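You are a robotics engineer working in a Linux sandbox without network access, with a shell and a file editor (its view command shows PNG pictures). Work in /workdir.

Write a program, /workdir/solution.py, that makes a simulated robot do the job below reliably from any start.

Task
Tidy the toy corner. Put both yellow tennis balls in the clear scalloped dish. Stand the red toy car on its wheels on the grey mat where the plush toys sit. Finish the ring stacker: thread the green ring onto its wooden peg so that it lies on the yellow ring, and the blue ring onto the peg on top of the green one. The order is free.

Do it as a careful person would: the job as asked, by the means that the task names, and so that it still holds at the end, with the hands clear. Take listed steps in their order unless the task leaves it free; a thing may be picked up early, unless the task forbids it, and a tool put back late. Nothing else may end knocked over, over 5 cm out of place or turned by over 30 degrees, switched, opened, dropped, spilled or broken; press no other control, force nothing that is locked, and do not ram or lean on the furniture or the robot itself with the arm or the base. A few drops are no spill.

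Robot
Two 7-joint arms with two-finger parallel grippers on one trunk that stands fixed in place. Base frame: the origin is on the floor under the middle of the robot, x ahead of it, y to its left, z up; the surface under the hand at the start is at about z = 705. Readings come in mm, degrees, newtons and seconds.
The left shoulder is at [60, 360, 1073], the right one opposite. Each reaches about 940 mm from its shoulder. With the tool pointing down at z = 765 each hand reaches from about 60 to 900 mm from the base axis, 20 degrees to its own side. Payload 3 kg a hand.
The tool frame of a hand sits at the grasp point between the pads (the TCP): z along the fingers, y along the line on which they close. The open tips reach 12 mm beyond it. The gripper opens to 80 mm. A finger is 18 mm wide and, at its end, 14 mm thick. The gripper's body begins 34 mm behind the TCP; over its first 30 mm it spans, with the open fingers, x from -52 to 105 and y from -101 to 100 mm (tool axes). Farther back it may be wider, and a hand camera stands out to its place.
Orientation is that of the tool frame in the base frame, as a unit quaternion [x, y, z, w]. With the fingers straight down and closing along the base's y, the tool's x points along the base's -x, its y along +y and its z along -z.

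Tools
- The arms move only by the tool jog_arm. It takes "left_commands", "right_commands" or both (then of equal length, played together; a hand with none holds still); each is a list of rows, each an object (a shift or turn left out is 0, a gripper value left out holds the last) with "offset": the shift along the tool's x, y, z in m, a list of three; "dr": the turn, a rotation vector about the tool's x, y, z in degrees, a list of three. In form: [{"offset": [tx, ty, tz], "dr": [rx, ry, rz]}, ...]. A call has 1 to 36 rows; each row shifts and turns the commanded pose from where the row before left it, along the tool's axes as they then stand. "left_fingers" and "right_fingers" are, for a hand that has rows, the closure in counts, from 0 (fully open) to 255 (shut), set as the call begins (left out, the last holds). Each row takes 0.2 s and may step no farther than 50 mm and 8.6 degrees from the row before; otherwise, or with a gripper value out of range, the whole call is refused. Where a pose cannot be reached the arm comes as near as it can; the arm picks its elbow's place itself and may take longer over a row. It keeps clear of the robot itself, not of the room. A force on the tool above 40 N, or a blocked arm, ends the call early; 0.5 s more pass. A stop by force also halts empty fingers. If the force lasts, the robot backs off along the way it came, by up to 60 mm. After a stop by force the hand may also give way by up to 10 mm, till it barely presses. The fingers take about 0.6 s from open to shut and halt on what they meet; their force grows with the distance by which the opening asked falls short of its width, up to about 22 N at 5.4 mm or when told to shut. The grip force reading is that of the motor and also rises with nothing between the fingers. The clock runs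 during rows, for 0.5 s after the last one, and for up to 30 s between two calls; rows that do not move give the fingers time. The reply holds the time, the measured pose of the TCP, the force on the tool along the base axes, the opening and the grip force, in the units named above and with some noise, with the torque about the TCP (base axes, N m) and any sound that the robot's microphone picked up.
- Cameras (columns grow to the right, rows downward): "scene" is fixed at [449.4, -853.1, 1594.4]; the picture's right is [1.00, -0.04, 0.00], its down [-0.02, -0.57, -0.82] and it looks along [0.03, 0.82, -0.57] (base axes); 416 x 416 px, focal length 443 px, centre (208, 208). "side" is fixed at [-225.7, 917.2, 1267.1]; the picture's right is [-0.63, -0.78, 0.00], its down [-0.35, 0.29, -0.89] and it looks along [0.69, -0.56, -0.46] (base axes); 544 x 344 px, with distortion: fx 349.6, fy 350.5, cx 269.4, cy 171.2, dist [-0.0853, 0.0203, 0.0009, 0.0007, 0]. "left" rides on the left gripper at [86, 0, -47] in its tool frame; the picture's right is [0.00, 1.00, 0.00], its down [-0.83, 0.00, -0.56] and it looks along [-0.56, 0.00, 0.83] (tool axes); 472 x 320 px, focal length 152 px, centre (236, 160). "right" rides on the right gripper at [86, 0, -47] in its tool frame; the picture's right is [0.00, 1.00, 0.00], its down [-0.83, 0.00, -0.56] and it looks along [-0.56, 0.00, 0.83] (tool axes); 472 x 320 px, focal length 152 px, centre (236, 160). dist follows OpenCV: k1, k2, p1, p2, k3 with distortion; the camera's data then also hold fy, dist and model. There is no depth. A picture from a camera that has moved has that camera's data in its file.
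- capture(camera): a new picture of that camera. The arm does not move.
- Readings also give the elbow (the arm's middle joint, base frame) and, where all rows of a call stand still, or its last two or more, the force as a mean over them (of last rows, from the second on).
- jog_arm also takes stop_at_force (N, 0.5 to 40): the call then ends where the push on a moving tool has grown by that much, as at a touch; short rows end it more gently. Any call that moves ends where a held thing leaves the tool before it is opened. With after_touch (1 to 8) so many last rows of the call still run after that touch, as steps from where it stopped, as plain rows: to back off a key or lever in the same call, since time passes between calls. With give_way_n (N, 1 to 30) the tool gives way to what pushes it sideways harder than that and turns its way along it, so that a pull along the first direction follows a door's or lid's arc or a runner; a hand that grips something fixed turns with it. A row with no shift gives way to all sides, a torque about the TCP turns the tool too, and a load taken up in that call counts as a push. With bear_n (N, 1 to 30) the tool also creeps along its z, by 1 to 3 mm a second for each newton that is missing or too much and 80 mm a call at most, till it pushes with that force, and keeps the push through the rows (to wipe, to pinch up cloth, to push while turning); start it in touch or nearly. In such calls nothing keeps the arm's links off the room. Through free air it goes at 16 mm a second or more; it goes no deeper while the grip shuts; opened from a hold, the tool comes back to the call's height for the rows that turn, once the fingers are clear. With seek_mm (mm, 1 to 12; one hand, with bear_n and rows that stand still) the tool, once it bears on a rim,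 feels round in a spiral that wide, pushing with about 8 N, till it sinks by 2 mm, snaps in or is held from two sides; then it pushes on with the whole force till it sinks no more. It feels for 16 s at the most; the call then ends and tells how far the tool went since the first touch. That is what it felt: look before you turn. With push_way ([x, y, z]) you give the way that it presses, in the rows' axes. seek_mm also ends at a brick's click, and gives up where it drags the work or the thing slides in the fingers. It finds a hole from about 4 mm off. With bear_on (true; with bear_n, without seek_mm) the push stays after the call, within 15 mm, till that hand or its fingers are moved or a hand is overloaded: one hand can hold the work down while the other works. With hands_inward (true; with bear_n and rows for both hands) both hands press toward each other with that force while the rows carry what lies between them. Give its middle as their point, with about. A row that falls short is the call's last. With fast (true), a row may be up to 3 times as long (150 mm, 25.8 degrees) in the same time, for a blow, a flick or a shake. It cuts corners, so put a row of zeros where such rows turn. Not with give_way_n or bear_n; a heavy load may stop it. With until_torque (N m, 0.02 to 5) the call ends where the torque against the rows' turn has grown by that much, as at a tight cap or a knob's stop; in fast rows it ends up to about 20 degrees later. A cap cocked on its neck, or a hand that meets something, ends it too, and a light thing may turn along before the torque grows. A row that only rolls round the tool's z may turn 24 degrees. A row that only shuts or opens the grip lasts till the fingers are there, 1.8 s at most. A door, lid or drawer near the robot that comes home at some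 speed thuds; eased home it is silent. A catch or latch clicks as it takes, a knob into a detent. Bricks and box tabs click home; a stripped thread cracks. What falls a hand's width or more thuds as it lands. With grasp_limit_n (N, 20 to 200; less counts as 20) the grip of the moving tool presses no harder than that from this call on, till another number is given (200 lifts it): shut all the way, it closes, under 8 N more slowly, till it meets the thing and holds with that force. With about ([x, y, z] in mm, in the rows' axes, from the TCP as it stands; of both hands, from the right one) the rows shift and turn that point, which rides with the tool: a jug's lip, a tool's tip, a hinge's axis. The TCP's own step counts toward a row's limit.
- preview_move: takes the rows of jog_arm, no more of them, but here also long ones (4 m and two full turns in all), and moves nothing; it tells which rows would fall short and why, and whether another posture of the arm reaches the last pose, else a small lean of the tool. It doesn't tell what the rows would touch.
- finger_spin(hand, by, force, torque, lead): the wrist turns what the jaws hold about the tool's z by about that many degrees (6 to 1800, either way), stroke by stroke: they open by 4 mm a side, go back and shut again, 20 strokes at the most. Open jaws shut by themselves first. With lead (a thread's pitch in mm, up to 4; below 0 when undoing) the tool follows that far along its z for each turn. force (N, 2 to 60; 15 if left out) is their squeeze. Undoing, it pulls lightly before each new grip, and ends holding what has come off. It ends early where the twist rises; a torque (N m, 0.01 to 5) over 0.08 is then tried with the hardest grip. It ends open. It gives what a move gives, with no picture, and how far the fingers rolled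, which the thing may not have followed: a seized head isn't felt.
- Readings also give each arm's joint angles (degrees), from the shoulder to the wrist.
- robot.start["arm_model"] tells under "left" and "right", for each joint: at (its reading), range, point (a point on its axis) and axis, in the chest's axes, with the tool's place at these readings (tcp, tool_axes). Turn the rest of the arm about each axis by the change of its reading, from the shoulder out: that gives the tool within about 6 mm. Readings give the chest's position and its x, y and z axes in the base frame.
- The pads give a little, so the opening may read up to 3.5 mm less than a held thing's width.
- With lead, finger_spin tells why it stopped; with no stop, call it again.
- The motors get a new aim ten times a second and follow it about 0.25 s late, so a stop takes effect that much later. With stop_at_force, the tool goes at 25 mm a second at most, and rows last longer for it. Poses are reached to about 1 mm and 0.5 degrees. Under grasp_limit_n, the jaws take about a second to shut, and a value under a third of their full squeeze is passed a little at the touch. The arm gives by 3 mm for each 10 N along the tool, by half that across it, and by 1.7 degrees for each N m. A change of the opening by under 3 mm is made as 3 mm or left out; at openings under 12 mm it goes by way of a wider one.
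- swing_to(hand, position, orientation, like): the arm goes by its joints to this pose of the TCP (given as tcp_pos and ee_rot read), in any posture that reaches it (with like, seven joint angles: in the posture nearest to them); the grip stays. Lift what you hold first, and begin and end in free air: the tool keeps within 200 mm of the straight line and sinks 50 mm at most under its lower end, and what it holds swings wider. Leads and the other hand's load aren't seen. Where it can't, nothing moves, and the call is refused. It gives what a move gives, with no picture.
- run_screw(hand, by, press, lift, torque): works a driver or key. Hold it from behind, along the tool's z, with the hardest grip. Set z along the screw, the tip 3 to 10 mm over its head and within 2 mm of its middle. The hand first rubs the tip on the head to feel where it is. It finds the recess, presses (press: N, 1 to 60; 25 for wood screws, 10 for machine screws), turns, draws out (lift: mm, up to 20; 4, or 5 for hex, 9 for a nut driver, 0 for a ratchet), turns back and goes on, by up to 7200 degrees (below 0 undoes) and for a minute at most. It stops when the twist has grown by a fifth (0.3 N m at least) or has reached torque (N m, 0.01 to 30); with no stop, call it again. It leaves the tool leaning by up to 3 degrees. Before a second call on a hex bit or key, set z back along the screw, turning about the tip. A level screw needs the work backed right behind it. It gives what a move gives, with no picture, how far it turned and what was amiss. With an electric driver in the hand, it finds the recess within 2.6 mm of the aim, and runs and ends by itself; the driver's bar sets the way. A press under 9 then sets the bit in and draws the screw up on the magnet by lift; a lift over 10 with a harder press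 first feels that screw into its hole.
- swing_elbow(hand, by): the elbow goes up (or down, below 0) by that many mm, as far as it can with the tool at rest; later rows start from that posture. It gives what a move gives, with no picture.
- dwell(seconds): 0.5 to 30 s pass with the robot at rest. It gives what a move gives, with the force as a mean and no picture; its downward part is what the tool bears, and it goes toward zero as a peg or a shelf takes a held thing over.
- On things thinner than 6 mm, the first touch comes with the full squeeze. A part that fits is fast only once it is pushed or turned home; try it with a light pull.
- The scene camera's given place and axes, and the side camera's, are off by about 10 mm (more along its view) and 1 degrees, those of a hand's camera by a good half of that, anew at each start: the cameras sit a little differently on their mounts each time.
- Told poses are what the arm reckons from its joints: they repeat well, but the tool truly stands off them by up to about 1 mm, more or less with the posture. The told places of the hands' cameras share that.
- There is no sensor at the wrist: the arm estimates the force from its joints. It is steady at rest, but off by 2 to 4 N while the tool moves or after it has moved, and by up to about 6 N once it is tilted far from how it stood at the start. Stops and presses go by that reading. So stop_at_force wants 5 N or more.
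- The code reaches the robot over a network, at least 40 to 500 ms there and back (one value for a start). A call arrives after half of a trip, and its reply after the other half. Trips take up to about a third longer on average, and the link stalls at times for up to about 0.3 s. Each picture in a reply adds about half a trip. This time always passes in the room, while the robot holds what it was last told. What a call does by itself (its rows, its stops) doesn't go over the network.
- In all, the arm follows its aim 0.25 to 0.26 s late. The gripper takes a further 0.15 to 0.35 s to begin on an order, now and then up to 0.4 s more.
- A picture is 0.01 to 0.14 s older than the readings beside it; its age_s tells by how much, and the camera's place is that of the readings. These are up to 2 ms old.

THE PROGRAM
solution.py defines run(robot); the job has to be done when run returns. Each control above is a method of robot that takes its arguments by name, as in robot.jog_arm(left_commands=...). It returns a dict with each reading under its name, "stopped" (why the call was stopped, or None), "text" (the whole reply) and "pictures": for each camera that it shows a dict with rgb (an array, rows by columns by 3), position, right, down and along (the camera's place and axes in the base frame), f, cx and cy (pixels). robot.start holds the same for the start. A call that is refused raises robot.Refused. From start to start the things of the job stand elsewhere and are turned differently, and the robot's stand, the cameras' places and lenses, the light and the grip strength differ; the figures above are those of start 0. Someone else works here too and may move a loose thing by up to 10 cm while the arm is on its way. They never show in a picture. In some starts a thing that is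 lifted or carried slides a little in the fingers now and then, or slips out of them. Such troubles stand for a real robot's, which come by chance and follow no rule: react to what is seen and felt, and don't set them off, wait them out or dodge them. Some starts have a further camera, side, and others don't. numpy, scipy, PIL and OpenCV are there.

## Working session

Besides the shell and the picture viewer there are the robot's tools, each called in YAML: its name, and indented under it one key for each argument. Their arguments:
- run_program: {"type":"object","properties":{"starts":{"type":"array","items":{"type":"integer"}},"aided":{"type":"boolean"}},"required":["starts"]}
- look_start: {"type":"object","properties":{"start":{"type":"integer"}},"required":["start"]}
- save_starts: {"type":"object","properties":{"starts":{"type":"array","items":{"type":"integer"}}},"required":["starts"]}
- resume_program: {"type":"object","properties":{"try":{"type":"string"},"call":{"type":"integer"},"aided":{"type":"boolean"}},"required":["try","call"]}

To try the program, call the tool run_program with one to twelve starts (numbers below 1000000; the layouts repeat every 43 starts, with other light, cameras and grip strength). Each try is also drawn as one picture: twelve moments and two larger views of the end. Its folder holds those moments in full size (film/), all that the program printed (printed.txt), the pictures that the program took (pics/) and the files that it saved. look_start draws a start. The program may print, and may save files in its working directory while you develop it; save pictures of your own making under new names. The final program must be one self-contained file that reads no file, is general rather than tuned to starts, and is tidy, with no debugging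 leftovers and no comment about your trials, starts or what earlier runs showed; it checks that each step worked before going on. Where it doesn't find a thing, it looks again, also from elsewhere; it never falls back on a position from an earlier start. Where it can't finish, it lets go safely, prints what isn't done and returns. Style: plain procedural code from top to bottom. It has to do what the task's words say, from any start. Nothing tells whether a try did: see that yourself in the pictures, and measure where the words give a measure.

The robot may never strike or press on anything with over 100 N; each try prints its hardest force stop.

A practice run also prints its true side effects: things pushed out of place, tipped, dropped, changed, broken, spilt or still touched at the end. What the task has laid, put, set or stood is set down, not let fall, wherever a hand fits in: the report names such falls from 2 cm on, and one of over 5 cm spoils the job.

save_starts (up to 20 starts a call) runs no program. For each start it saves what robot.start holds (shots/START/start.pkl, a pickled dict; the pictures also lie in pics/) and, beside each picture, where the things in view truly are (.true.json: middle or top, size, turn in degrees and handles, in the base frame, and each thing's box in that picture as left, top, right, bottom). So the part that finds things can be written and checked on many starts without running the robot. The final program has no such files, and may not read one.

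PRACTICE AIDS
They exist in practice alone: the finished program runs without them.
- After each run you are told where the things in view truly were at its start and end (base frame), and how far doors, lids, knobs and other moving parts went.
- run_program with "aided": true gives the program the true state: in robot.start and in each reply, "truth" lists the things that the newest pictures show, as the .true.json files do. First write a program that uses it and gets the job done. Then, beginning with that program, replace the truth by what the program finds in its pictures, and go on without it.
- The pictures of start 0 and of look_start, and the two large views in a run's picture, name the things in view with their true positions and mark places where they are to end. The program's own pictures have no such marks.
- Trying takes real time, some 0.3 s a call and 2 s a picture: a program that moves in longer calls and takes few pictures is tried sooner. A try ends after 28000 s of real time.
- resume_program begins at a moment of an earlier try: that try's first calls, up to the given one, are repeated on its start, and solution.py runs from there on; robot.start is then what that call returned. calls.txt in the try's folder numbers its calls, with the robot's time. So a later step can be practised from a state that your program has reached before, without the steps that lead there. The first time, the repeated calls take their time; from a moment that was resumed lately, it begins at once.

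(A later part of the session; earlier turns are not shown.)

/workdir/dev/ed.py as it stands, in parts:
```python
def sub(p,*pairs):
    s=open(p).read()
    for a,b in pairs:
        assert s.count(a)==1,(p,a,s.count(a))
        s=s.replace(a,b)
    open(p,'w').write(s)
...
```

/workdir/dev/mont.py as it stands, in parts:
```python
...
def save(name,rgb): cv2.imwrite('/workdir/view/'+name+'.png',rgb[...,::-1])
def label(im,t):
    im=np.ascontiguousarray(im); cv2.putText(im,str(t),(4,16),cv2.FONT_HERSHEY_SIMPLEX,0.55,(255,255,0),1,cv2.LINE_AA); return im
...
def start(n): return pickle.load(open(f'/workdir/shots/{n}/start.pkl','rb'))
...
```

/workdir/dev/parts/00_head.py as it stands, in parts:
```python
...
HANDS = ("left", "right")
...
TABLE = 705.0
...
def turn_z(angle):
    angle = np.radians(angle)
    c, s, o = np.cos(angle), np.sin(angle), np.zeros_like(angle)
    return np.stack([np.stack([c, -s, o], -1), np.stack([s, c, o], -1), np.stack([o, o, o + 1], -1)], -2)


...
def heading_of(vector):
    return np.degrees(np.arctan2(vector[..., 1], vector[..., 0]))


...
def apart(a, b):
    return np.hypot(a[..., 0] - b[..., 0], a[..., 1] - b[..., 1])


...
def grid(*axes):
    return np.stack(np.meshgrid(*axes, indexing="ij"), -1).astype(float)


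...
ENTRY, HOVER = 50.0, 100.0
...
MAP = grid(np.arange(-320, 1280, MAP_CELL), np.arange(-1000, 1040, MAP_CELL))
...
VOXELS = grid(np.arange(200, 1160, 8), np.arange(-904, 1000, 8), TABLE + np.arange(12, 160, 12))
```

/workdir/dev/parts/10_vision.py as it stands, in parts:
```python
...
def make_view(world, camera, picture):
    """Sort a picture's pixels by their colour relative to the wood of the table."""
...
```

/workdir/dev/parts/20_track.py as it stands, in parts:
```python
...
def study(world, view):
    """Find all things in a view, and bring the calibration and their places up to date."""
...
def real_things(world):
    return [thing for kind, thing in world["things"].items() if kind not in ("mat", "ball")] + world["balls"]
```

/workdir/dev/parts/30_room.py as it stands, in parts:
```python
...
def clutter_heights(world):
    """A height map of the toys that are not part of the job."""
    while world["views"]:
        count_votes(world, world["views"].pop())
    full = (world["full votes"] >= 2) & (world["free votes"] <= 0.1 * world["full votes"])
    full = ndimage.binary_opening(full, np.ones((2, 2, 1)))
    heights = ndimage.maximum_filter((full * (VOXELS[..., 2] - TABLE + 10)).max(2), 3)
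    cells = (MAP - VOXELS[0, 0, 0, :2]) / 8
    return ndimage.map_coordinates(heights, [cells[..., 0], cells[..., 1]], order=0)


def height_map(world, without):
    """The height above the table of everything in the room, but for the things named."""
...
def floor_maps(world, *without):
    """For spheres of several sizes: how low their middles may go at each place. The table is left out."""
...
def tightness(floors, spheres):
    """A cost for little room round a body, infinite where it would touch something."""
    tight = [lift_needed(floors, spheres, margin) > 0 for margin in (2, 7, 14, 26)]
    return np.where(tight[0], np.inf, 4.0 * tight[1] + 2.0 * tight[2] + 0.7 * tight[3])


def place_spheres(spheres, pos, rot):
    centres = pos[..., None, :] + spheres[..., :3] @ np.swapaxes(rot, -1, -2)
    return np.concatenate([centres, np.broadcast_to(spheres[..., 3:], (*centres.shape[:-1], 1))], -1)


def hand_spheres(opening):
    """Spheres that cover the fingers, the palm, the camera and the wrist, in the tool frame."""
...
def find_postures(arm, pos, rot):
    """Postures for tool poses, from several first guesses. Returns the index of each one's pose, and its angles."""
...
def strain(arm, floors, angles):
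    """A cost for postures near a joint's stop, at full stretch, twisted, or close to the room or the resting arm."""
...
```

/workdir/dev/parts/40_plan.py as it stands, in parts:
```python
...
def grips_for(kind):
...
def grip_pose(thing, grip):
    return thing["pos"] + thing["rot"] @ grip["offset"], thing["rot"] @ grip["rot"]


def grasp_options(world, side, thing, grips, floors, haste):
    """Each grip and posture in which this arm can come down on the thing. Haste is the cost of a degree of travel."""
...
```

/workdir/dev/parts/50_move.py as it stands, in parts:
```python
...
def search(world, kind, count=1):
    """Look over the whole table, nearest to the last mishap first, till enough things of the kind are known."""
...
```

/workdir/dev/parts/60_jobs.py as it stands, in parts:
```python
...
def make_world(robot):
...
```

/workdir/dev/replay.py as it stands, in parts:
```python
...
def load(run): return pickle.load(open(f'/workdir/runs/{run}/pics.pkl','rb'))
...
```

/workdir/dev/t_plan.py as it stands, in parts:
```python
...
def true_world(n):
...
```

```bash
cd /workdir; grep -v "swing_to" runs/006_start19/log.txt | cut -c1-260 | head -60
```

```text
 #4 look 1 right st(q0.84 d350)[-1.4 -0.2] bl(q1.00 d374)[-1.2 -1.1]
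 #6 look 2 right di(q0.81 d411)[-2.5 -2.7] st(q0.77 d287)[-0.6 -1.2] bl(q0.84 d357)[-0.9 -1.4] ca(q0.97 d527)[ 0.8 -1.9]y1
 #9 look 3 right di(q0.89 d391)[-4.  -2.2] bl(q1.00 d327)[-2.  -1.3] gr(q1.00 d356)[-2.1 -1.4]
 #14 look 4 left di(q0.91 d380)[-4.1 -1.8] st(q0.57 d365)[-1.1 -0.7] bl(q1.00 d325)[-2.  -1.2] ca(q0.76 d573)[ 0.1 -0.1]y1 gr(q0.97 d367)[-2.6 -1.1]
 #16 look 5 left ma(q0.53 d328)@[661. 238. 705.] di(q0.74 d308)[-4.3 -1.8] st(q0.69 d463)[-1.1 -0.9] ba(q0.71 d356)[-0.2  0.7] ca(q0.86 d404)[-0.4 -0.9]y2
 #19 look 6 left ma(q0.45 d403)@[660. 237. 705.] ba(q0.95 d332)[-0.7 -0.3] ba(q0.90 d383)[-0.8 -0.6]
t40 survey scene [ -0.3  10.4 -13.4] [0.7 0.9 0.7] right [-2.5  1.8  2.8] [-0.6 -0.3 -0.4] left [ 3.6 -5.1  2.3] [-0.7 -0.  -0.4] side [ 3.4  2.3 -8.4] [-0.4  0.5 -0.1] corner [659.9 237.2 705. ] (13.2s)
t40 plan_pick car@[930. 182. 736.] left drag c28.0 head -26 lean 30 -> [840. 275. 736.] (1.9s)
 #23 look 7 left di(q0.60 d312)[-4.  -2.1] ca(q0.94 d217)[-1.7 -1.8]y0
t49 plan_pick car@[929. 181. 736.] left drag c32.7 head -28 lean 30 -> [825. 305. 736.] (2.0s)
  #24 t53 jog_arm l 1  p [859.2 176.2 868.3] q [-3, 55, 19, 79, -12, 20, -192]  F [1.4, -2.5, -2.5] w 80.0  
  #25 t54 jog_arm l 1 80 p [859.3 176.6 868.2] q [-3, 55, 19, 79, -12, 20, -192]  F [2.2, -2.3, -1.6] w 54.9  
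  #26 t56 jog_arm l 7  p [859.8 178.  768. ] q [-1, 67, 18, 72, -15, 15, -193]  F [-0.6, -0.9, -2.0] w 54.9  
 #27 look 8 left ca(q0.89 d116)[-1.2  0.9]y0
      moved toy car [931.0, 183.0, 736.0] -> [905.0, 133.0, 736.0]
  #28 t59 jog_arm l 7  p [859.7 176.8 866.5] q [-2, 55, 18, 79, -13, 20, -191]  F [-1.5, -0.8, -2.6] w 54.9  
t59 grasp car left drag False (0.2s)
t59 plan_pick car@[904. 134. 736.] left drag c46.5 head -28 lean 30 -> [810. 335. 736.] (2.0s)
  #29 t62 jog_arm l 1 0 p [859.8 176.7 866.9] q [-2, 55, 18, 78, -13, 21, -191]  F [-0.1, -1.0, -1.9] w 80.0  
 #31 look 9 left di(q0.63 d317)[-3.6 -2. ] ca(q0.86 d221)[-0.4  1.9]y0
t64 plan_pick car@[905. 135. 736.] left drag c45.4 head -28 lean 30 -> [855. 215. 736.] (1.9s)
 #33 look 10 left di(q0.51 d297)[-3.3 -1.7] st(q0.74 d389)[-1.1 -1. ] bl(q0.65 d466)[-1.9 -1.5] ca(q0.97 d216)[-1.7 -1.1]y1
t69 plan_pick car@[903. 132. 736.] NONE (0.3s)
t69 approach car FAILED (6.7s)
t69 plan_pick car@[903. 132. 736.] NONE (0.3s)
t69 approach car FAILED (0.3s)
t69 plan_pick car@[903. 132. 736.] NONE (0.3s)
t69 approach car FAILED (0.3s)
t69 plan_pick green@[331. -70. 714.] right place c4.9 head -90 lean 44 -> [ 677. -154.  784.] (3.7s)
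 #39 look 11 right st(q0.78 d412)[-1.2 -1.1] bl(q1.00 d299)[-2.  -1.4] gr(q0.99 d235)[-1.5 -1.3]
t88 plan_pick green@[333. -70. 714.] right place c4.2 head -90 lean 44 -> [ 677. -154.  784.] (2.7s)
  #40 t92 jog_arm r 1  p [331.8 -33.7 857.2] q [57, 22, 2, 124, -22, 75, -17]  F [0.7, 2.6, -0.6] w 80.0  
  #41 t94 jog_arm r 7  p [332.3 -33.4 757.6] q [57, 35, 2, 121, -24, 66, -13]  F [0.1, 3.1, 0.3] w 80.0  
 #42 look 12 right bl(q0.93 d228)[-1.7 -1.6] gr(q0.92 d134)[-1.7 -1.4]
  #43 t97 jog_arm r 11  p [332.6 -69.3 720.5] q [55, 38, 0, 125, -27, 59, -11]  F [-0.5, 3.3, 0.0] w 80.0  
  #44 t99 jog_arm r 1 255 p [331.9 -69.  721.4] q [56, 38, 0, 125, -27, 59, -11]  F [0.6, 3.4, -1.0] w 70.3  
t99 grasp green right place True (0.1s)
  #45 t104 jog_arm r 12  p [489.9 -71.  766.5] q [49, 41, -6, 108, -31, 66, -27]  F [-1.3, 2.6, -0.9] w 70.3  
 #46 look 13 scene di(q0.79 d1247)[-3.4 -1.7] ba(q0.85 d1121)[-0.7 -0.3] ba(q0.86 d902)[-1.1 -0.5] grH[-0.  -1.5 -1.9]
      moved green stacking ring [334.0, -69.0, 714.0] -> [490.0, -71.0, 761.0]
  #47 t110 jog_arm r 15  p [669.5 -74.  879. ] q [41, 49, -8, 75, -32, 81, -49]  F [0.2, 3.4, -0.7] w 70.3  
    load green was [-4.1 -0.   6.3] now [-3.1  1.1  3.7] 
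 #48 look 14 right st(q0.82 d228)[-1.6 -1.1] grH[-1.5 -0.5  1.2]
      moved green stacking ring [490.0, -71.0, 761.0] -> [670.0, -74.0, 873.0]
t110 carry place [ 676.4 -154.1  784. ] (4.3s)
  #49 t113 jog_arm r 7  p [ 677.1 -152.   879.1] q [37, 43, -10, 88, -35, 73, -50]  F [-0.4, 4.0, -0.4] w 70.3  
    load green was [-3.1  1.1  3.7] now [-3.2  1.   4.4] 
 #50 look 15 right grH[-1.8 -0.9  0.7]
      moved green stacking ring [670.0, -74.0, 873.0] -> [678.0, -152.0, 873.0]
  #51 t114 jog_arm r 1  p [ 677.7 -153.6  878.6] q [37, 43, -10, 88, -35, 73, -50]  F [0.4, 3.7, -0.7] w 70.3  
  #52 t120 jog_arm r 26  p [ 677.4 -152.4  789.9] q [37, 52, -11, 85, -34, 67, -47]  F [-0.1, 2.9, -0.1] w 70.3 stopped in row 24 (right hand): the force on the tool changed by as much as was asked; the commanded pose now lies on the row's line, as far along a
t120 glide short by [ 0.   0.8 14.5] (0.0s)
t120 lower True z 0.5 (0.4s)
  #53 t121 jog_arm r 1 0 p [ 677.3 -152.4  789.9] q [37, 52, -11, 85, -34, 67, -47]  F [-0.3, 2.9, -0.5] w 80.0  
  #54 t124 jog_arm r 10  p [ 673.6 -117.3  925.9] q [40, 41, -10, 83, -33, 79, -52]  F [-0.7, 3.0, -2.2] w 80.0  
 #55 look 16 right gr(q0.96 d231)[-1.9 -2. ]
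      moved green stacking ring [678.0, -152.0, 873.0] -> [678.0, -152.0, 784.0]
t124 plan_pick blue@[520. -66. 715.] right place c2.8 head -90 lean 44 -> [ 677. -154.  802.] (1.7s)
 #57 look 17 right bl(q1.00 d236)[-1.7 -1.3] gr(q0.88 d243)[-2.  -1.5]
t129 plan_pick blue@[520. -66. 714.] right place c2.7 head -90 lean 44 -> [ 677. -154.  802.] (1.6s)
```

```bash
cd /workdir; for s in 0 16; do echo == $s; grep -v "swing_to" runs/006_start$s/log.txt | grep -B9 -A3 "grasp.*False" | cut -c1-220; done; cat runs/006_start19/printed.txt | tail -20
```

```text
== 0
      moved toy car [807.0, 586.0, 754.0] -> [806.0, 586.0, 736.0]
t74 plan_pick green@[279. 209. 714.] right place c6.2 head -170 lean 44 -> [633.  51. 784.] (3.5s)
 #42 look 12 right gr(q0.99 d241)[-0.8 -1.1]
t90 plan_pick green@[279. 208. 714.] right place c5.3 head -170 lean 44 -> [633.  51. 784.] (2.9s)
  #43 t94 jog_arm r 1  p [315.5 214.7 858.3] q [54, 48, 4, 80, 28, 86, 37]  F [-0.8, 1.1, -0.4] w 80.0  
  #44 t96 jog_arm r 7  p [315.4 214.4 756.9] q [54, 60, 5, 74, 27, 80, 34]  F [-0.6, -0.4, 0.7] w 80.0  
 #45 look 13 right gr(q0.81 d156)[-0.8 -2. ]
      moved green stacking ring [280.0, 209.0, 714.0] -> [292.0, 142.0, 714.0]
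  #46 t98 jog_arm r 7  p [315.  214.9 857.4] q [53, 48, 6, 80, 27, 85, 38]  F [-0.2, 0.2, -0.5] w 80.0  
t98 grasp green right place False (0.1s)
t98 plan_pick green@[291. 140. 714.] right place c4.7 head -130 lean 44 -> [633.  51. 784.] (3.5s)
 #48 look 14 right bl(q0.84 d366)[-1.1 -0.6] gr(q0.98 d241)[-1.1 -1.5]
t104 plan_pick green@[291. 141. 714.] right place c4.4 head -130 lean 44 -> [633.  51. 784.] (2.4s)
== 16
      moved green stacking ring [698.0, -358.0, 873.0] -> [699.0, -360.0, 784.0]
t100 plan_pick blue@[ 645. -208.  714.] right place c9.5 head 0 lean 44 -> [ 699. -358.  802.] (3.5s)
 #44 look 13 right ma(q0.46 d316)@[710. -14. 705.] di(q0.87 d285)[-1.3 -1.7] gr(q0.63 d229)[-0.2  0.5] bl(q0.96 d233)[-0.  -0.7]
t109 plan_pick blue@[ 645. -208.  714.] right place c8.6 head 0 lean 44 -> [ 699. -358.  802.] (2.6s)
  #45 t113 jog_arm r 1  p [ 608.7 -207.1  857.5] q [2, 22, 11, 126, -136, 16, -37]  F [0.7, -1.1, -1.1] w 80.0  
  #46 t115 jog_arm r 7  p [ 608.3 -208.   757.2] q [0, 36, 14, 122, -147, 26, -28]  F [0.5, 0.5, 0.3] w 80.0  
 #47 look 14 right di(q0.64 d219)[-1.3 -4.4] st(q0.74 d189)[-0.5  2.1] bl(q0.91 d146)[-1.  -0.4]
      moved blue stacking ring [645.0, -207.0, 714.0] -> [595.0, -169.0, 714.0]
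  #48 t118 jog_arm r 7  p [ 607.7 -208.3  857.2] q [2, 22, 11, 127, -136, 16, -37]  F [-0.1, -0.6, -1.4] w 80.0  
t118 grasp blue right place False (0.2s)
t118 plan_pick blue@[ 594. -169.  714.] right place c6.3 head 0 lean 44 -> [ 698. -355.  802.] (3.5s)
 #50 look 15 right ma(q0.49 d310)@[710. -14. 705.] di(q0.88 d277)[-2.2 -3. ] ca(q0.70 d367)[0.4 0.5]y0 gr(q0.69 d272)[-0.3  0.7] bl(q0.96 d233)[-0.5 -0.2]
t123 plan_pick blue@[ 595. -169.  714.] right place c6.2 head 0 lean 44 -> [ 699. -357.  802.] (2.5s)
t244 plan_pick car@[904. 132. 736.] NONE (0.3s)
t244 approach car FAILED (0.3s)
t244 plan_pick car@[904. 132. 736.] NONE (0.3s)
t244 approach car FAILED (0.3s)
t244 plan_pick car@[904. 132. 736.] NONE (0.3s)
t244 approach car FAILED (0.3s)
t244 plan_pick car@[904. 132. 736.] NONE (0.3s)
t244 approach car FAILED (0.3s)
t244 plan_pick car@[904. 132. 736.] NONE (0.3s)
t244 approach car FAILED (0.3s)
t244 plan_pick car@[904. 132. 736.] NONE (0.3s)
t244 approach car FAILED (0.3s)
t244 plan_pick car@[904. 132. 736.] NONE (0.3s)
t244 approach car FAILED (0.3s)
t244 plan_pick car@[904. 132. 736.] NONE (0.3s)
t244 approach car FAILED (0.3s)
t244 plan_pick car@[904. 132. 736.] NONE (0.3s)
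t244 approach car FAILED (0.3s)
Not done: the red car is not on the mat
end t281 pics 34 cpu 79
```

```bash
cd /workdir; grep -n "NONE\|FAILED" -B3 -A2 runs/006_start16/log.txt | cut -c1-220 | head -70; cat dev/lib.py dev/mont.py dev/replay.py dev/t_plan.py dev/t_cars.py dev/ed.py
```

```text
20-  #20 t43 swing_to l   p [480.   90.6 947.8] q [44, 14, -3, 120, -26, 72, -36] dq 1 F [1.2, -2.1, -0.6] w 80.0  
21- #21 look 6 left ma(q0.53 d435)@[710. -14. 705.] di(q0.48 d405)[-1.3 -1.4] ba(q0.85 d405)[ 1.  -0.3] ba(q0.88 d349)[0.3 0.1]
22-t43 survey scene [ 4.7 -1.6 -0.1] [ 0.1  0.7 -0.1] right [ 0.9 -4.   4.9] [-0.3  0.2  0.3] left [  3.5   0.9 -20.6] [0.1 0.1 0.7] side [ 5.2 -1.4 -2.8] [-0.1  0.4  0.2] corner [709.8 -13.7 705. ] (13.1s)
23:t43 plan_pick car@[ 894. -139.  737.] NONE (1.9s)
24:t43 approach car FAILED (1.9s)
25:t43 plan_pick car@[ 894. -139.  737.] NONE (1.8s)
26:t43 approach car FAILED (1.8s)
27:t43 plan_pick car@[ 894. -139.  737.] NONE (2.0s)
28:t43 approach car FAILED (2.0s)
29:t43 plan_pick car@[ 894. -139.  737.] NONE (1.9s)
30:t43 approach car FAILED (1.9s)
31-t43 plan_pick green@[ 401. -182.  714.] right place c4.3 head -90 lean 44 -> [ 699. -357.  784.] (3.6s)
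32:t43 plan_route NONE (0.7s)
33-  #22 t59 swing_to l   p [175.1 164.9 872.2] q [22, -3, 56, 159, -22, 70, 24] dq 3 F [1.2, -2.7, 0.7] w 80.0  
34-  #23 t61 swing_to l   p [ 359.9  296.5 1095.5] q [12, -46, 0, 156, 0, 71, 12] dq 1 F [1.8, -0.7, 1.5] w 80.0  
import glob
src=''.join(open(f).read() for f in sorted(glob.glob('/workdir/dev/parts/*.py')))
exec(compile(src,'solution','exec'))
import sys, cv2, numpy as np, pickle
def up(im,s): return cv2.resize(im,None,fx=s,fy=s,interpolation=cv2.INTER_CUBIC)
def grid(ims,n):
    h=max(i.shape[0] for i in ims); w=max(i.shape[1] for i in ims)
    rows=(len(ims)+n-1)//n
    G=np.zeros((rows*h,n*w,3),np.uint8)
    for k,i in enumerate(ims):
        G[k//n*h:k//n*h+i.shape[0],k%n*w:k%n*w+i.shape[1]]=i
    return G
def save(name,rgb): cv2.imwrite('/workdir/view/'+name+'.png',rgb[...,::-1])
def label(im,t):
    im=np.ascontiguousarray(im); cv2.putText(im,str(t),(4,16),cv2.FONT_HERSHEY_SIMPLEX,0.55,(255,255,0),1,cv2.LINE_AA); return im
def gam(im,g=0.7): return (255*(im/255.)**g).astype(np.uint8)
def start(n): return pickle.load(open(f'/workdir/shots/{n}/start.pkl','rb'))
import json,glob
def truth(n):
    T={}
    for f in sorted(glob.glob(f'/workdir/shots/{n}/pics/000_*.true.json')):
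        for t in json.load(open(f))['things']:
            L=T.setdefault(t['name'],[])
            key=t.get('centre',t.get('top'))
            if not any(u.get('centre',u.get('top'))==key for u in L): L.append(t)
    return T
from lib import *
import pickle,sys,mont
from mont import save,up,gam,label
np.set_printoptions(suppress=True,linewidth=170,precision=1)
NM={'ball':'tennis ball','green':'green stacking ring','blue':'blue stacking ring','car':'toy car','stacker':'ring stacker','dish':'clear scalloped dish'}
def load(run): return pickle.load(open(f'/workdir/runs/{run}/pics.pkl','rb'))
def world_of(P,i):
    c,p,r,T,m,corner,l=P[i]
    w=dict(mounts=P[-1][4],corner=corner,wood={},things={},reading=r,load=l,tracks=[],anchors=[],sightings=[],views=[],balls=[])
    for j in range(min(i,8)):
        if P[j][0]==c: w['reading']=P[j][2]; make_view(w,c,P[j][1])
    w['reading']=r
    return w,make_view(w,c,p),T,l
def overlay(w,v,kind,pos,rot,s=2,col=(255,255,0),im=None):
    if im is None: im=up(gam(np.clip(v['rgb'],0,255).astype(np.uint8)),s).copy()
    for x,y in (outline(w,v,kind,pos,rot)[1]+0.5)*s: cv2.circle(im,(int(x),int(y)),1,col,-1)
    return im
def true_pose(T,kind,near):
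    u=min((u for u in T if u['name']==NM[kind]),key=lambda u:np.linalg.norm(np.array(u['centre'])-near),default=None)
    if u is None: return None
    p=np.array(u['centre'],float)
    if kind=='stacker': p[2]=TABLE+43
    return p,turn_z(u['yaw'] if kind=='car' else 0.)
from lib import *
from mont import start,truth,pickle
import time,sys
np.set_printoptions(suppress=True,linewidth=170,precision=2)
NM={'ball':'tennis ball','green':'green stacking ring','blue':'blue stacking ring','car':'toy car','stacker':'ring stacker','dish':'clear scalloped dish'}
def true_world(n):
    s=start(n); T=truth(n); corner=np.array(T['grey top'][0]['top'])-[203,224,0.]
    w=dict(mounts={c:np.zeros(6) for c in s['pictures']},corner=corner,wood={},things={},reading=s,tracks=[],anchors=[],sightings=[],views=[],balls=[],load=None,
           arms={h:make_arm(s,h) for h in HANDS},dice=np.random.default_rng(0))
    w['free votes']=np.zeros(VOXELS.shape[:-1],int); w['full votes']=np.zeros(VOXELS.shape[:-1],int)
    for k,nm in NM.items():
        for t in T[nm]:
            th=dict(kind=k,pos=np.array([*t['centre'][:2],TABLE+MIDDLE_HEIGHT[k]]),rot=turn_z(t['yaw'] if k=='car' else 0.),shifts=0)
            w['things'][k]=th
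            if k=='ball': w['balls'].append(th)
    for nm,L in T.items():
        for t in L:
            if nm not in NM.values() and 'size' in t and 'centre' in t and 'stacking' not in nm:
                c=np.array(t['centre']); loc=(VOXELS-c)@turn_z(t['yaw'])
                w['full votes'][(np.abs(loc)<np.array(t['size'])/2+2).all(-1)]=9
    return w
if __name__=='__main__':
  for n in map(int,sys.argv[1:]):
    w=true_world(n); out=[]; t0=time.time()
    for th in [w['things'][k] for k in ('car','green','blue')]+w['balls']:
        for tr in range(4):
            p=plan_pick(w,th,0.01)
            if p is None: out.append(th['kind']+' NONE'); break
            o=p['option']; zs=np.array([q[0][2] for q in p['path']])-o['pos'][2]
            turn=wrap(heading_of(p['path'][-1][1][:,0])-heading_of(o['rot'][:,0]))
            out.append('%s:%s %s%s c%.0f L%.0f t%.0f z%.0f'%(th['kind'][:2],p['side'][0],p['use'],'' if p['use']=='place' else '%.0f'%apart(p['place'],th['pos']),p['cost'],np.degrees(np.arccos(-o['rot'][2,2])),turn,zs.max()))
            th['pos']=p['place']; th['rot']=turn_z(turn)@th['rot'] if th['kind']=='car' else th['rot']
            if p['use']=='place': break
            th['shifts']+=1
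    print(n,'%.0fs'%(time.time()-t0),' | '.join(out),flush=True)
from t_plan import *
rng=np.random.default_rng(int(sys.argv[1]))
for n in map(int,sys.argv[2:]):
    w=true_world(n); th=w['things']['car']; p0=th['pos'].copy(); r0=th['rot'].copy(); line=[]; t0=time.time()
    for k in range(4):
        th.update(pos=p0.copy(),rot=turn_z(rng.uniform(0,360)) if k else r0,shifts=0); out='y%.0f:'%heading_of(th['rot'][:,0])
        for tr in range(5):
            p=plan_pick(w,th,0.01)
            if p is None: out+='NONE'; break
            o=p['option']; turn=wrap(heading_of(p['path'][-1][1][:,0])-heading_of(o['rot'][:,0]))
            out+=p['side'][0].upper()+p['use'][0]+'%.0f '%p['cost']
            th['pos']=p['place']; th['rot']=turn_z(turn)@th['rot']
            if p['use']=='place': break
            th['shifts']+=1
        line.append(out)
    print(n,'%.0fs'%(time.time()-t0),' | '.join(line),flush=True)
def sub(p,*pairs):
    s=open(p).read()
    for a,b in pairs:
        assert s.count(a)==1,(p,a,s.count(a))
        s=s.replace(a,b)
    open(p,'w').write(s)
def cut(p,a,b,new):
    s=open(p).read(); i=s.index(a); j=s.index(b,i) if b else len(s); open(p,'w').write(s[:i]+new+s[j:])
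```

```bash
cd /workdir/dev; cat t_none.py; python3 - <<'E'
import pickle,numpy as np
s=pickle.load(open('/workdir/shots/0/start.pkl','rb'))
for h in ('left','right'):
    m=s['arm_model'][h]; print(h,np.round(m['range']).tolist()); print(np.round(m['point']).tolist()); print(np.round(m['axis'],2).tolist())
E
```

```text
from t_plan import *
for n in map(int,sys.argv[1:]):
    w=true_world(n); th=w['things']['car']; fl=floor_maps(w,th); G=grips_for('car')
    print(n,'car',th['pos'],'yaw',heading_of(th['rot'][:,0]).round(),'corner',w['corner'][:2],'others',[(t['kind'],(t['pos']-th['pos'])[:2].round()) for t in real_things(w) if t is not th and apart(t['pos'],th['pos'])<260])
    for side in HANDS:
        arm=w['arms'][side]; d=th['pos']-arm['points'][0]
        if np.linalg.norm(d)>1020: continue
        print('  ',side,'dist',np.linalg.norm(d).round(),'az',heading_of(d).round())
        for g in G:
            if g['use']!='drag': continue
            p,R=grip_pose(th,g); i,a=find_postures(arm,p[None],R[None])
            way=p-np.linspace(0,ENTRY,4)[:,None]*R[:,2]
            t=tightness(fl,place_spheres(hand_spheres(g['opening']),way,R)).max()
            wr=np.linalg.norm(p-207*R[:,2]-arm['points'][0])
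            if wr<830: print('      head',heading_of(R[:,0]).round(),'w',g['width'],'tcp',np.linalg.norm(p-arm['points'][0]).round(),'wrist',wr.round(),'tight',t,'n',len(i),a[:1].round(), strain(arm,fl,a).min() if len(i) else '')
        print('      options',[(o['grip']['use'],round(o['cost'])) for o in grasp_options(w,side,th,G,fl,0.01)])
left [[-164.0, 164.0], [-99.0, 99.0], [-164.0, 164.0], [6.0, 174.0], [-164.0, 164.0], [-33.0, 179.0], [-209.0, 119.0]]
[[60.0, 360.0, 0.0], [60.0, 360.0, 0.0], [-49.0, 298.0, 290.0], [17.0, 335.0, 323.0], [317.0, 501.0, 132.0], [317.0, 501.0, 132.0], [394.0, 544.0, 25.0]]
[[0.0, 0.0, -1.0], [-0.49, 0.87, 0.0], [0.35, 0.19, -0.92], [-0.48, 0.88, 0.0], [-0.66, -0.37, 0.66], [-0.49, 0.87, 0.0], [0.0, 0.0, 1.0]]
right [[-164.0, 164.0], [-99.0, 99.0], [-164.0, 164.0], [6.0, 174.0], [-164.0, 164.0], [-33.0, 179.0], [-209.0, 119.0]]
[[60.0, -360.0, 0.0], [60.0, -360.0, 0.0], [189.0, -285.0, 278.0], [249.0, -244.0, 239.0], [564.0, -31.0, 138.0], [564.0, -31.0, 138.0], [636.0, 19.0, 30.0]]
[[0.0, 0.0, 1.0], [-0.5, 0.86, 0.0], [0.41, 0.24, 0.88], [-0.55, 0.83, 0.03], [0.73, 0.5, -0.46], [-0.57, 0.82, -0.0], [0.0, -0.0, -1.0]]
```

View /workdir/runs/006_start19/film.png

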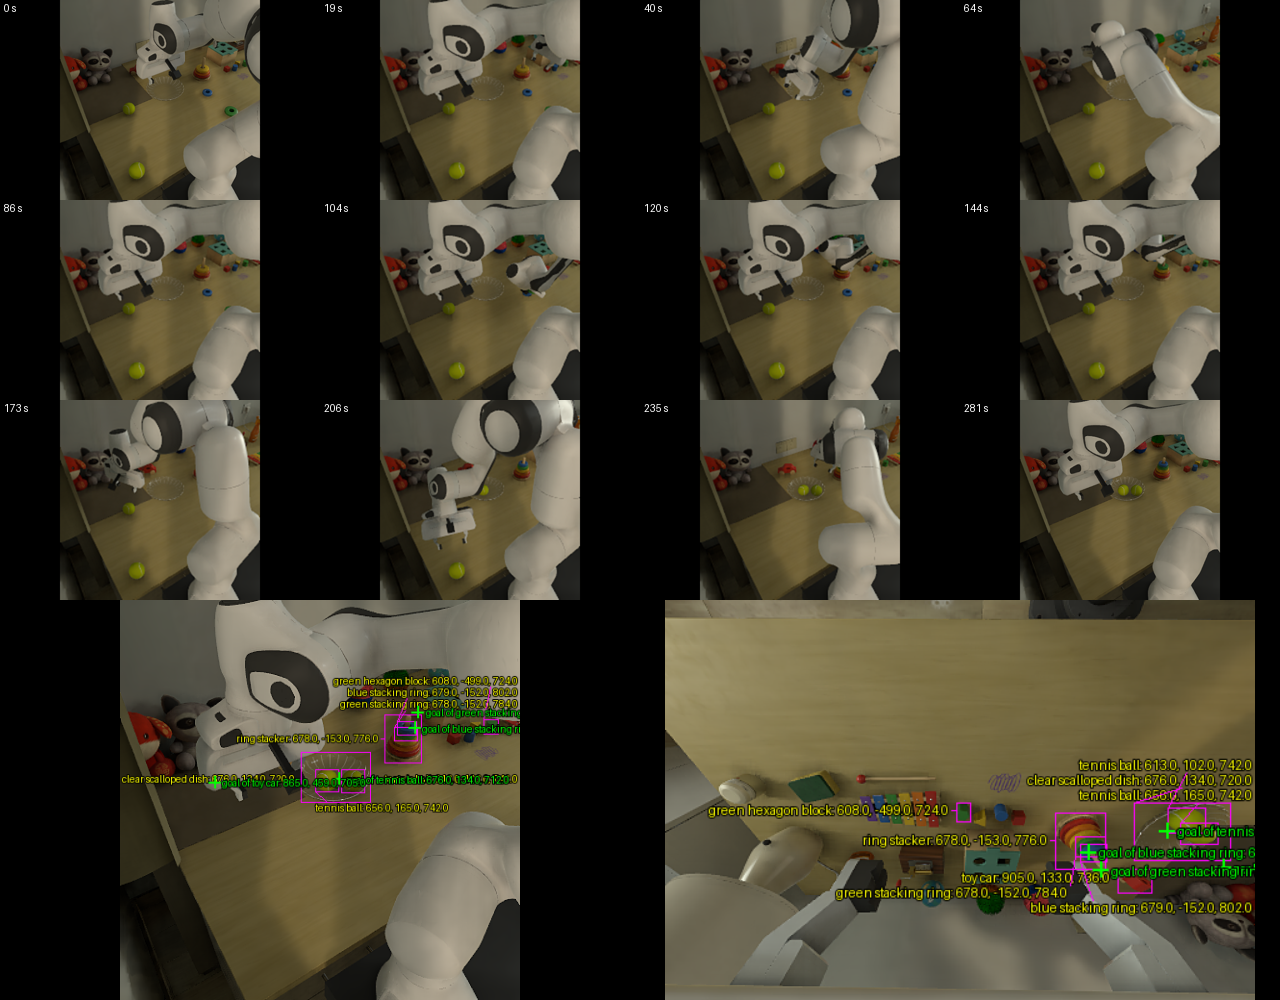

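```bash
cd /workdir/dev; cat > t_none.py <<'E'
from t_plan import *
def explain(w,th):
    fl=floor_maps(w,th); G=grips_for(th['kind'])
    print('car',th['pos'],'yaw',heading_of(th['rot'][:,0]).round(),'corner',w['corner'][:2],'others',[(t['kind'],(t['pos']-th['pos'])[:2].round()) for t in real_things(w) if t is not th and apart(t['pos'],th['pos'])<260])
    for side in HANDS:
        arm=w['arms'][side]; d=th['pos']-arm['points'][0]
        if np.linalg.norm(d)>1020: continue
        print('  ',side,'dist',np.linalg.norm(d).round(),'az',heading_of(d).round())
        for g in G:
            p,R=grip_pose(th,g); i,a=find_postures(arm,p[None],R[None])
            way=p-np.linspace(0,ENTRY,4)[:,None]*R[:,2]
            t=tightness(fl,place_spheres(hand_spheres(g['opening']),way,R)).max()
            wr=np.linalg.norm(p-207*R[:,2]-arm['points'][0])
            if wr<830: print('     ',g['use'],'head',heading_of(R[:,0]).round(),'lean',np.degrees(np.arccos(-R[2,2])).round(),'w',g['widths'][1]-4,'tcp',np.linalg.norm(p-arm['points'][0]).round(),'wrist',wr.round(),'tight',t,'n',len(i),a[:1].round(), strain(arm,fl,a).min() if len(i) else '')
        print('      options',[(o['grip']['use'],round(o['cost'])) for o in grasp_options(w,side,th,G,fl,0.01)])
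if __name__=='__main__':
    w=true_world(int(sys.argv[1])); th=w['things']['car']
    if len(sys.argv)>2: th.update(pos=np.array([float(sys.argv[2]),float(sys.argv[3]),736]),rot=turn_z(float(sys.argv[4])))
    explain(w,th)
E
python3 t_none.py 19 904 132 62; python3 t_none.py 16
```

```text
car [904. 132. 736.] yaw 62.0 corner [662. 235.] others [('dish', array([-224.,    5.]))]
   left dist 937.0 az -15.0
      drag head -28.0 lean 30.0 w 32.0 tcp 902.0 wrist 750.0 tight inf n 2 [[   7.   76.   14.   61.  -13.   16. -189.]] 0.12006681721461114
      drag head -28.0 lean 38.0 w 32.0 tcp 902.0 wrist 732.0 tight inf n 1 [[   5.   77.   17.   64.  -17.    4. -188.]] 3.0873544960388175
      drag head -28.0 lean 46.0 w 32.0 tcp 902.0 wrist 717.0 tight inf n 3 [[   1.   81.   19.   62.  -39.   -5. -172.]] 0.6327587011714582
      drag head -28.0 lean 30.0 w 32.0 tcp 918.0 wrist 769.0 tight 0.7 n 1 [[   1.   82.   20.   50.  -15.   22. -197.]] 1.6105491237622016
      drag head -28.0 lean 38.0 w 32.0 tcp 918.0 wrist 751.0 tight 2.7 n 1 [[  -4.   83.   25.   55.  -22.   11. -195.]] 4.415484554924737
      drag head -28.0 lean 46.0 w 32.0 tcp 918.0 wrist 736.0 tight 6.7 n 2 [[  -7.   86.   30.   56.  -30.    2. -194.]] 4.425813049585511
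      options [('drag', 4), ('drag', 9), ('drag', 12)]
car [ 894. -140.  736.] yaw -67.0 corner [712. -16.] others [('blue', array([-249.,  -67.])), ('dish', array([-197.,  117.]))]
   right dist 926.0 az 15.0
      drag head 23.0 lean 30.0 w 32.0 tcp 894.0 wrist 740.0 tight 2.7 n 2 [[  12.   73.    7.   66.   -5.   12. -186.]] 0.011303075309722493
      drag head 23.0 lean 38.0 w 32.0 tcp 894.0 wrist 721.0 tight 6.7 n 2 [[   7.   74.   11.   68.  -21.    1. -175.]] 3.0181263275794485
      drag head 23.0 lean 46.0 w 32.0 tcp 894.0 wrist 706.0 tight inf n 5 [[   7.   78.    7.   64.  -47.   -8. -149.]] 3.0243621102062908
      drag head 23.0 lean 30.0 w 32.0 tcp 904.0 wrist 752.0 tight 0.7 n 2 [[   2.   76.   14.   60.  -13.   16. -190.]] 3.131738702650606
      drag head 23.0 lean 38.0 w 32.0 tcp 904.0 wrist 733.0 tight 0.7 n 1 [[  -0.   77.   17.   64.  -17.    5. -188.]] 3.0939518606347325
      drag head 23.0 lean 46.0 w 32.0 tcp 904.0 wrist 718.0 tight 0.7 n 4 [[ 12.  78.   8.  57.  65.   1. 103.]] 0.7322334391833105
      options [('drag', 5), ('drag', 5), ('drag', 12), ('drag', 12), ('drag', 6), ('drag', 6), ('drag', 6), ('drag', 2), ('drag', 2)]
```

```bash
cd /workdir/dev; cat > hm.py <<'E'
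from lib import *
import sys,mont
ims=[]
for r in sys.argv[1:]:
    h=np.load(f'/workdir/runs/{r}/heights.npy').astype(float)
    im=cv2.applyColorMap(np.clip(np.sqrt(h/300)*255,0,255).astype(np.uint8),cv2.COLORMAP_TURBO)[...,::-1].copy(); im[h==0]=255
    x0=int((200+320)/4); im=im[x0:int((1200+320)/4),int((1000-800)/4):int((1000+900)/4)][::-1,::-1]
    ims.append(mont.label(cv2.resize(im,None,fx=1.5,fy=1.5,interpolation=cv2.INTER_NEAREST),r))
mont.save('hm',mont.grid(ims,2))
E
python3 hm.py 006_start19 006_start16 006_start7 006_start0
```

```text
(no output)
```

View /workdir/view/hm.png

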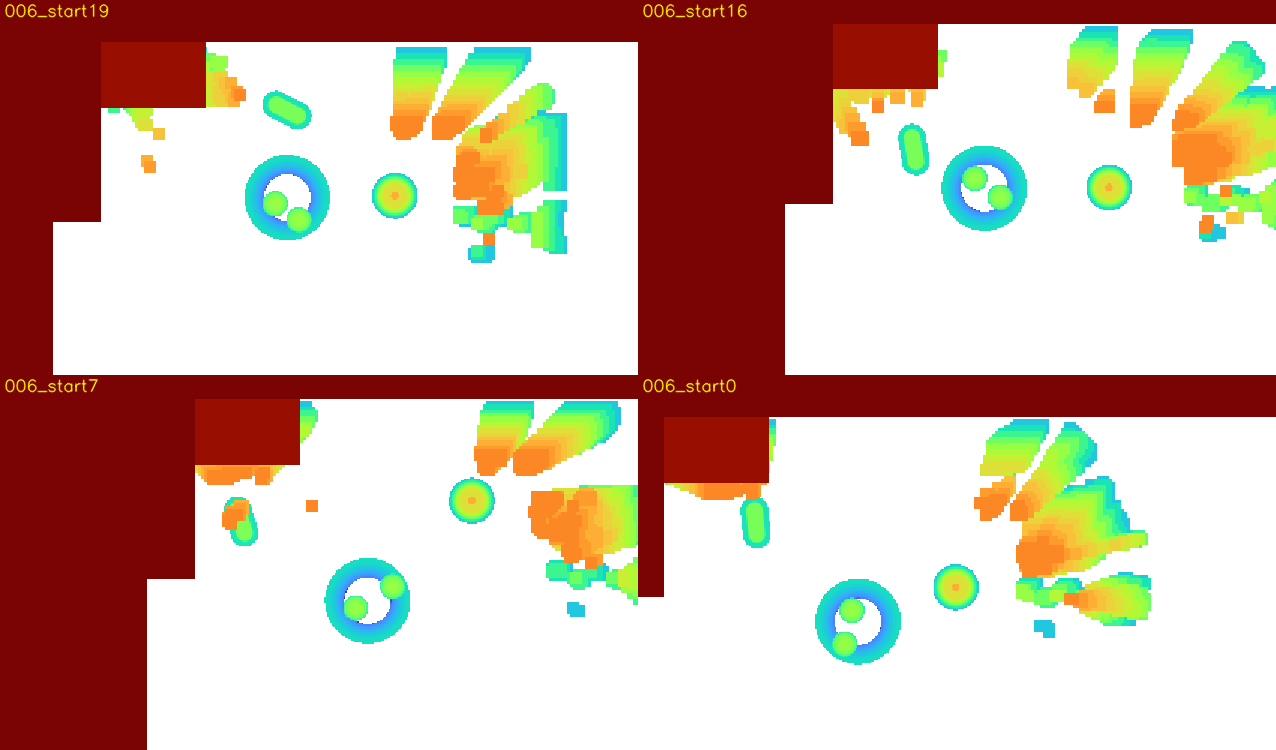

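```bash
cd /workdir/dev; cat > t_clut.py <<'E'
from replay import *
from t_plan import true_world
import re
def rebuild(run,upto=None):
    P=load(run); n=int(re.search(r'start(\d+)',run).group(1))%43
    s=mont.start(n)
    class R: start=s
    w=make_world(R); w['mounts']={c:np.zeros(6) for c in P[0][4]}
    for c,p,r,T,m,corner,l in P[:upto]:
        w['reading']=r
        if l is not None: continue
        study(w,make_view(w,c,p))
    return w
def picture(h,t):
    h=h.astype(float)
    im=cv2.applyColorMap(np.clip(np.sqrt(h/300)*255,0,255).astype(np.uint8),cv2.COLORMAP_TURBO)[...,::-1].copy(); im[h==0]=255
    x0=int((300+320)/4); im=im[x0:int((1150+320)/4),int((1000-800)/4):int((1000+800)/4)][::-1,::-1]
    return mont.label(np.ascontiguousarray(im),t)
if __name__=='__main__':
    W={}
    for run in sys.argv[1:]:
        w=rebuild(run,6); clutter_heights(w); w['robot']=None; W[run]=w
    pickle.dump(W,open('/tmp/W.pkl','wb'))
E
time python3 t_clut.py 006_start19 006_start16 006_start7 006_start0
python3 - <<'E'
from ed import *
sub('parts/30_room.py',('''    full = ndimage.binary_opening(full, np.ones((2, 2, 1)))
''','''    full = ndimage.binary_opening(full, np.ones((2, 2, 1)))
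    for level in range(1, full.shape[2]):
        full[..., level] &= ndimage.binary_dilation(full[..., level - 1])
'''),('"""A height map of the toys that are not part of the job."""','"""A height map of the toys that are not part of the job: the full voxels that stand on the table."""'))
E
cat > t_clut2.py <<'E'
from t_clut import *
W=pickle.load(open('/tmp/W.pkl','rb')); ims=[]
for run,w in W.items():
    n=int(run.split('start')[1]); tw=true_world(n)
    ims+=[picture(height_map(w,()),run),picture(height_map(tw,()),'true')]
    full=(w["full votes"] >= 2) & (w["free votes"] <= 0.1 * w["full votes"])
    h=(full*(VOXELS[...,2]-TABLE+10)).max(2); cells=(MAP-VOXELS[0,0,0,:2])/8
    ims.append(picture(ndimage.map_coordinates(h,[cells[...,0],cells[...,1]],order=0),'raw'))
save('hm',mont.grid(ims,3))
E
python3 t_clut2.py
```

```text
real	0m8.693s
user	0m9.024s
sys	0m0.705s
```

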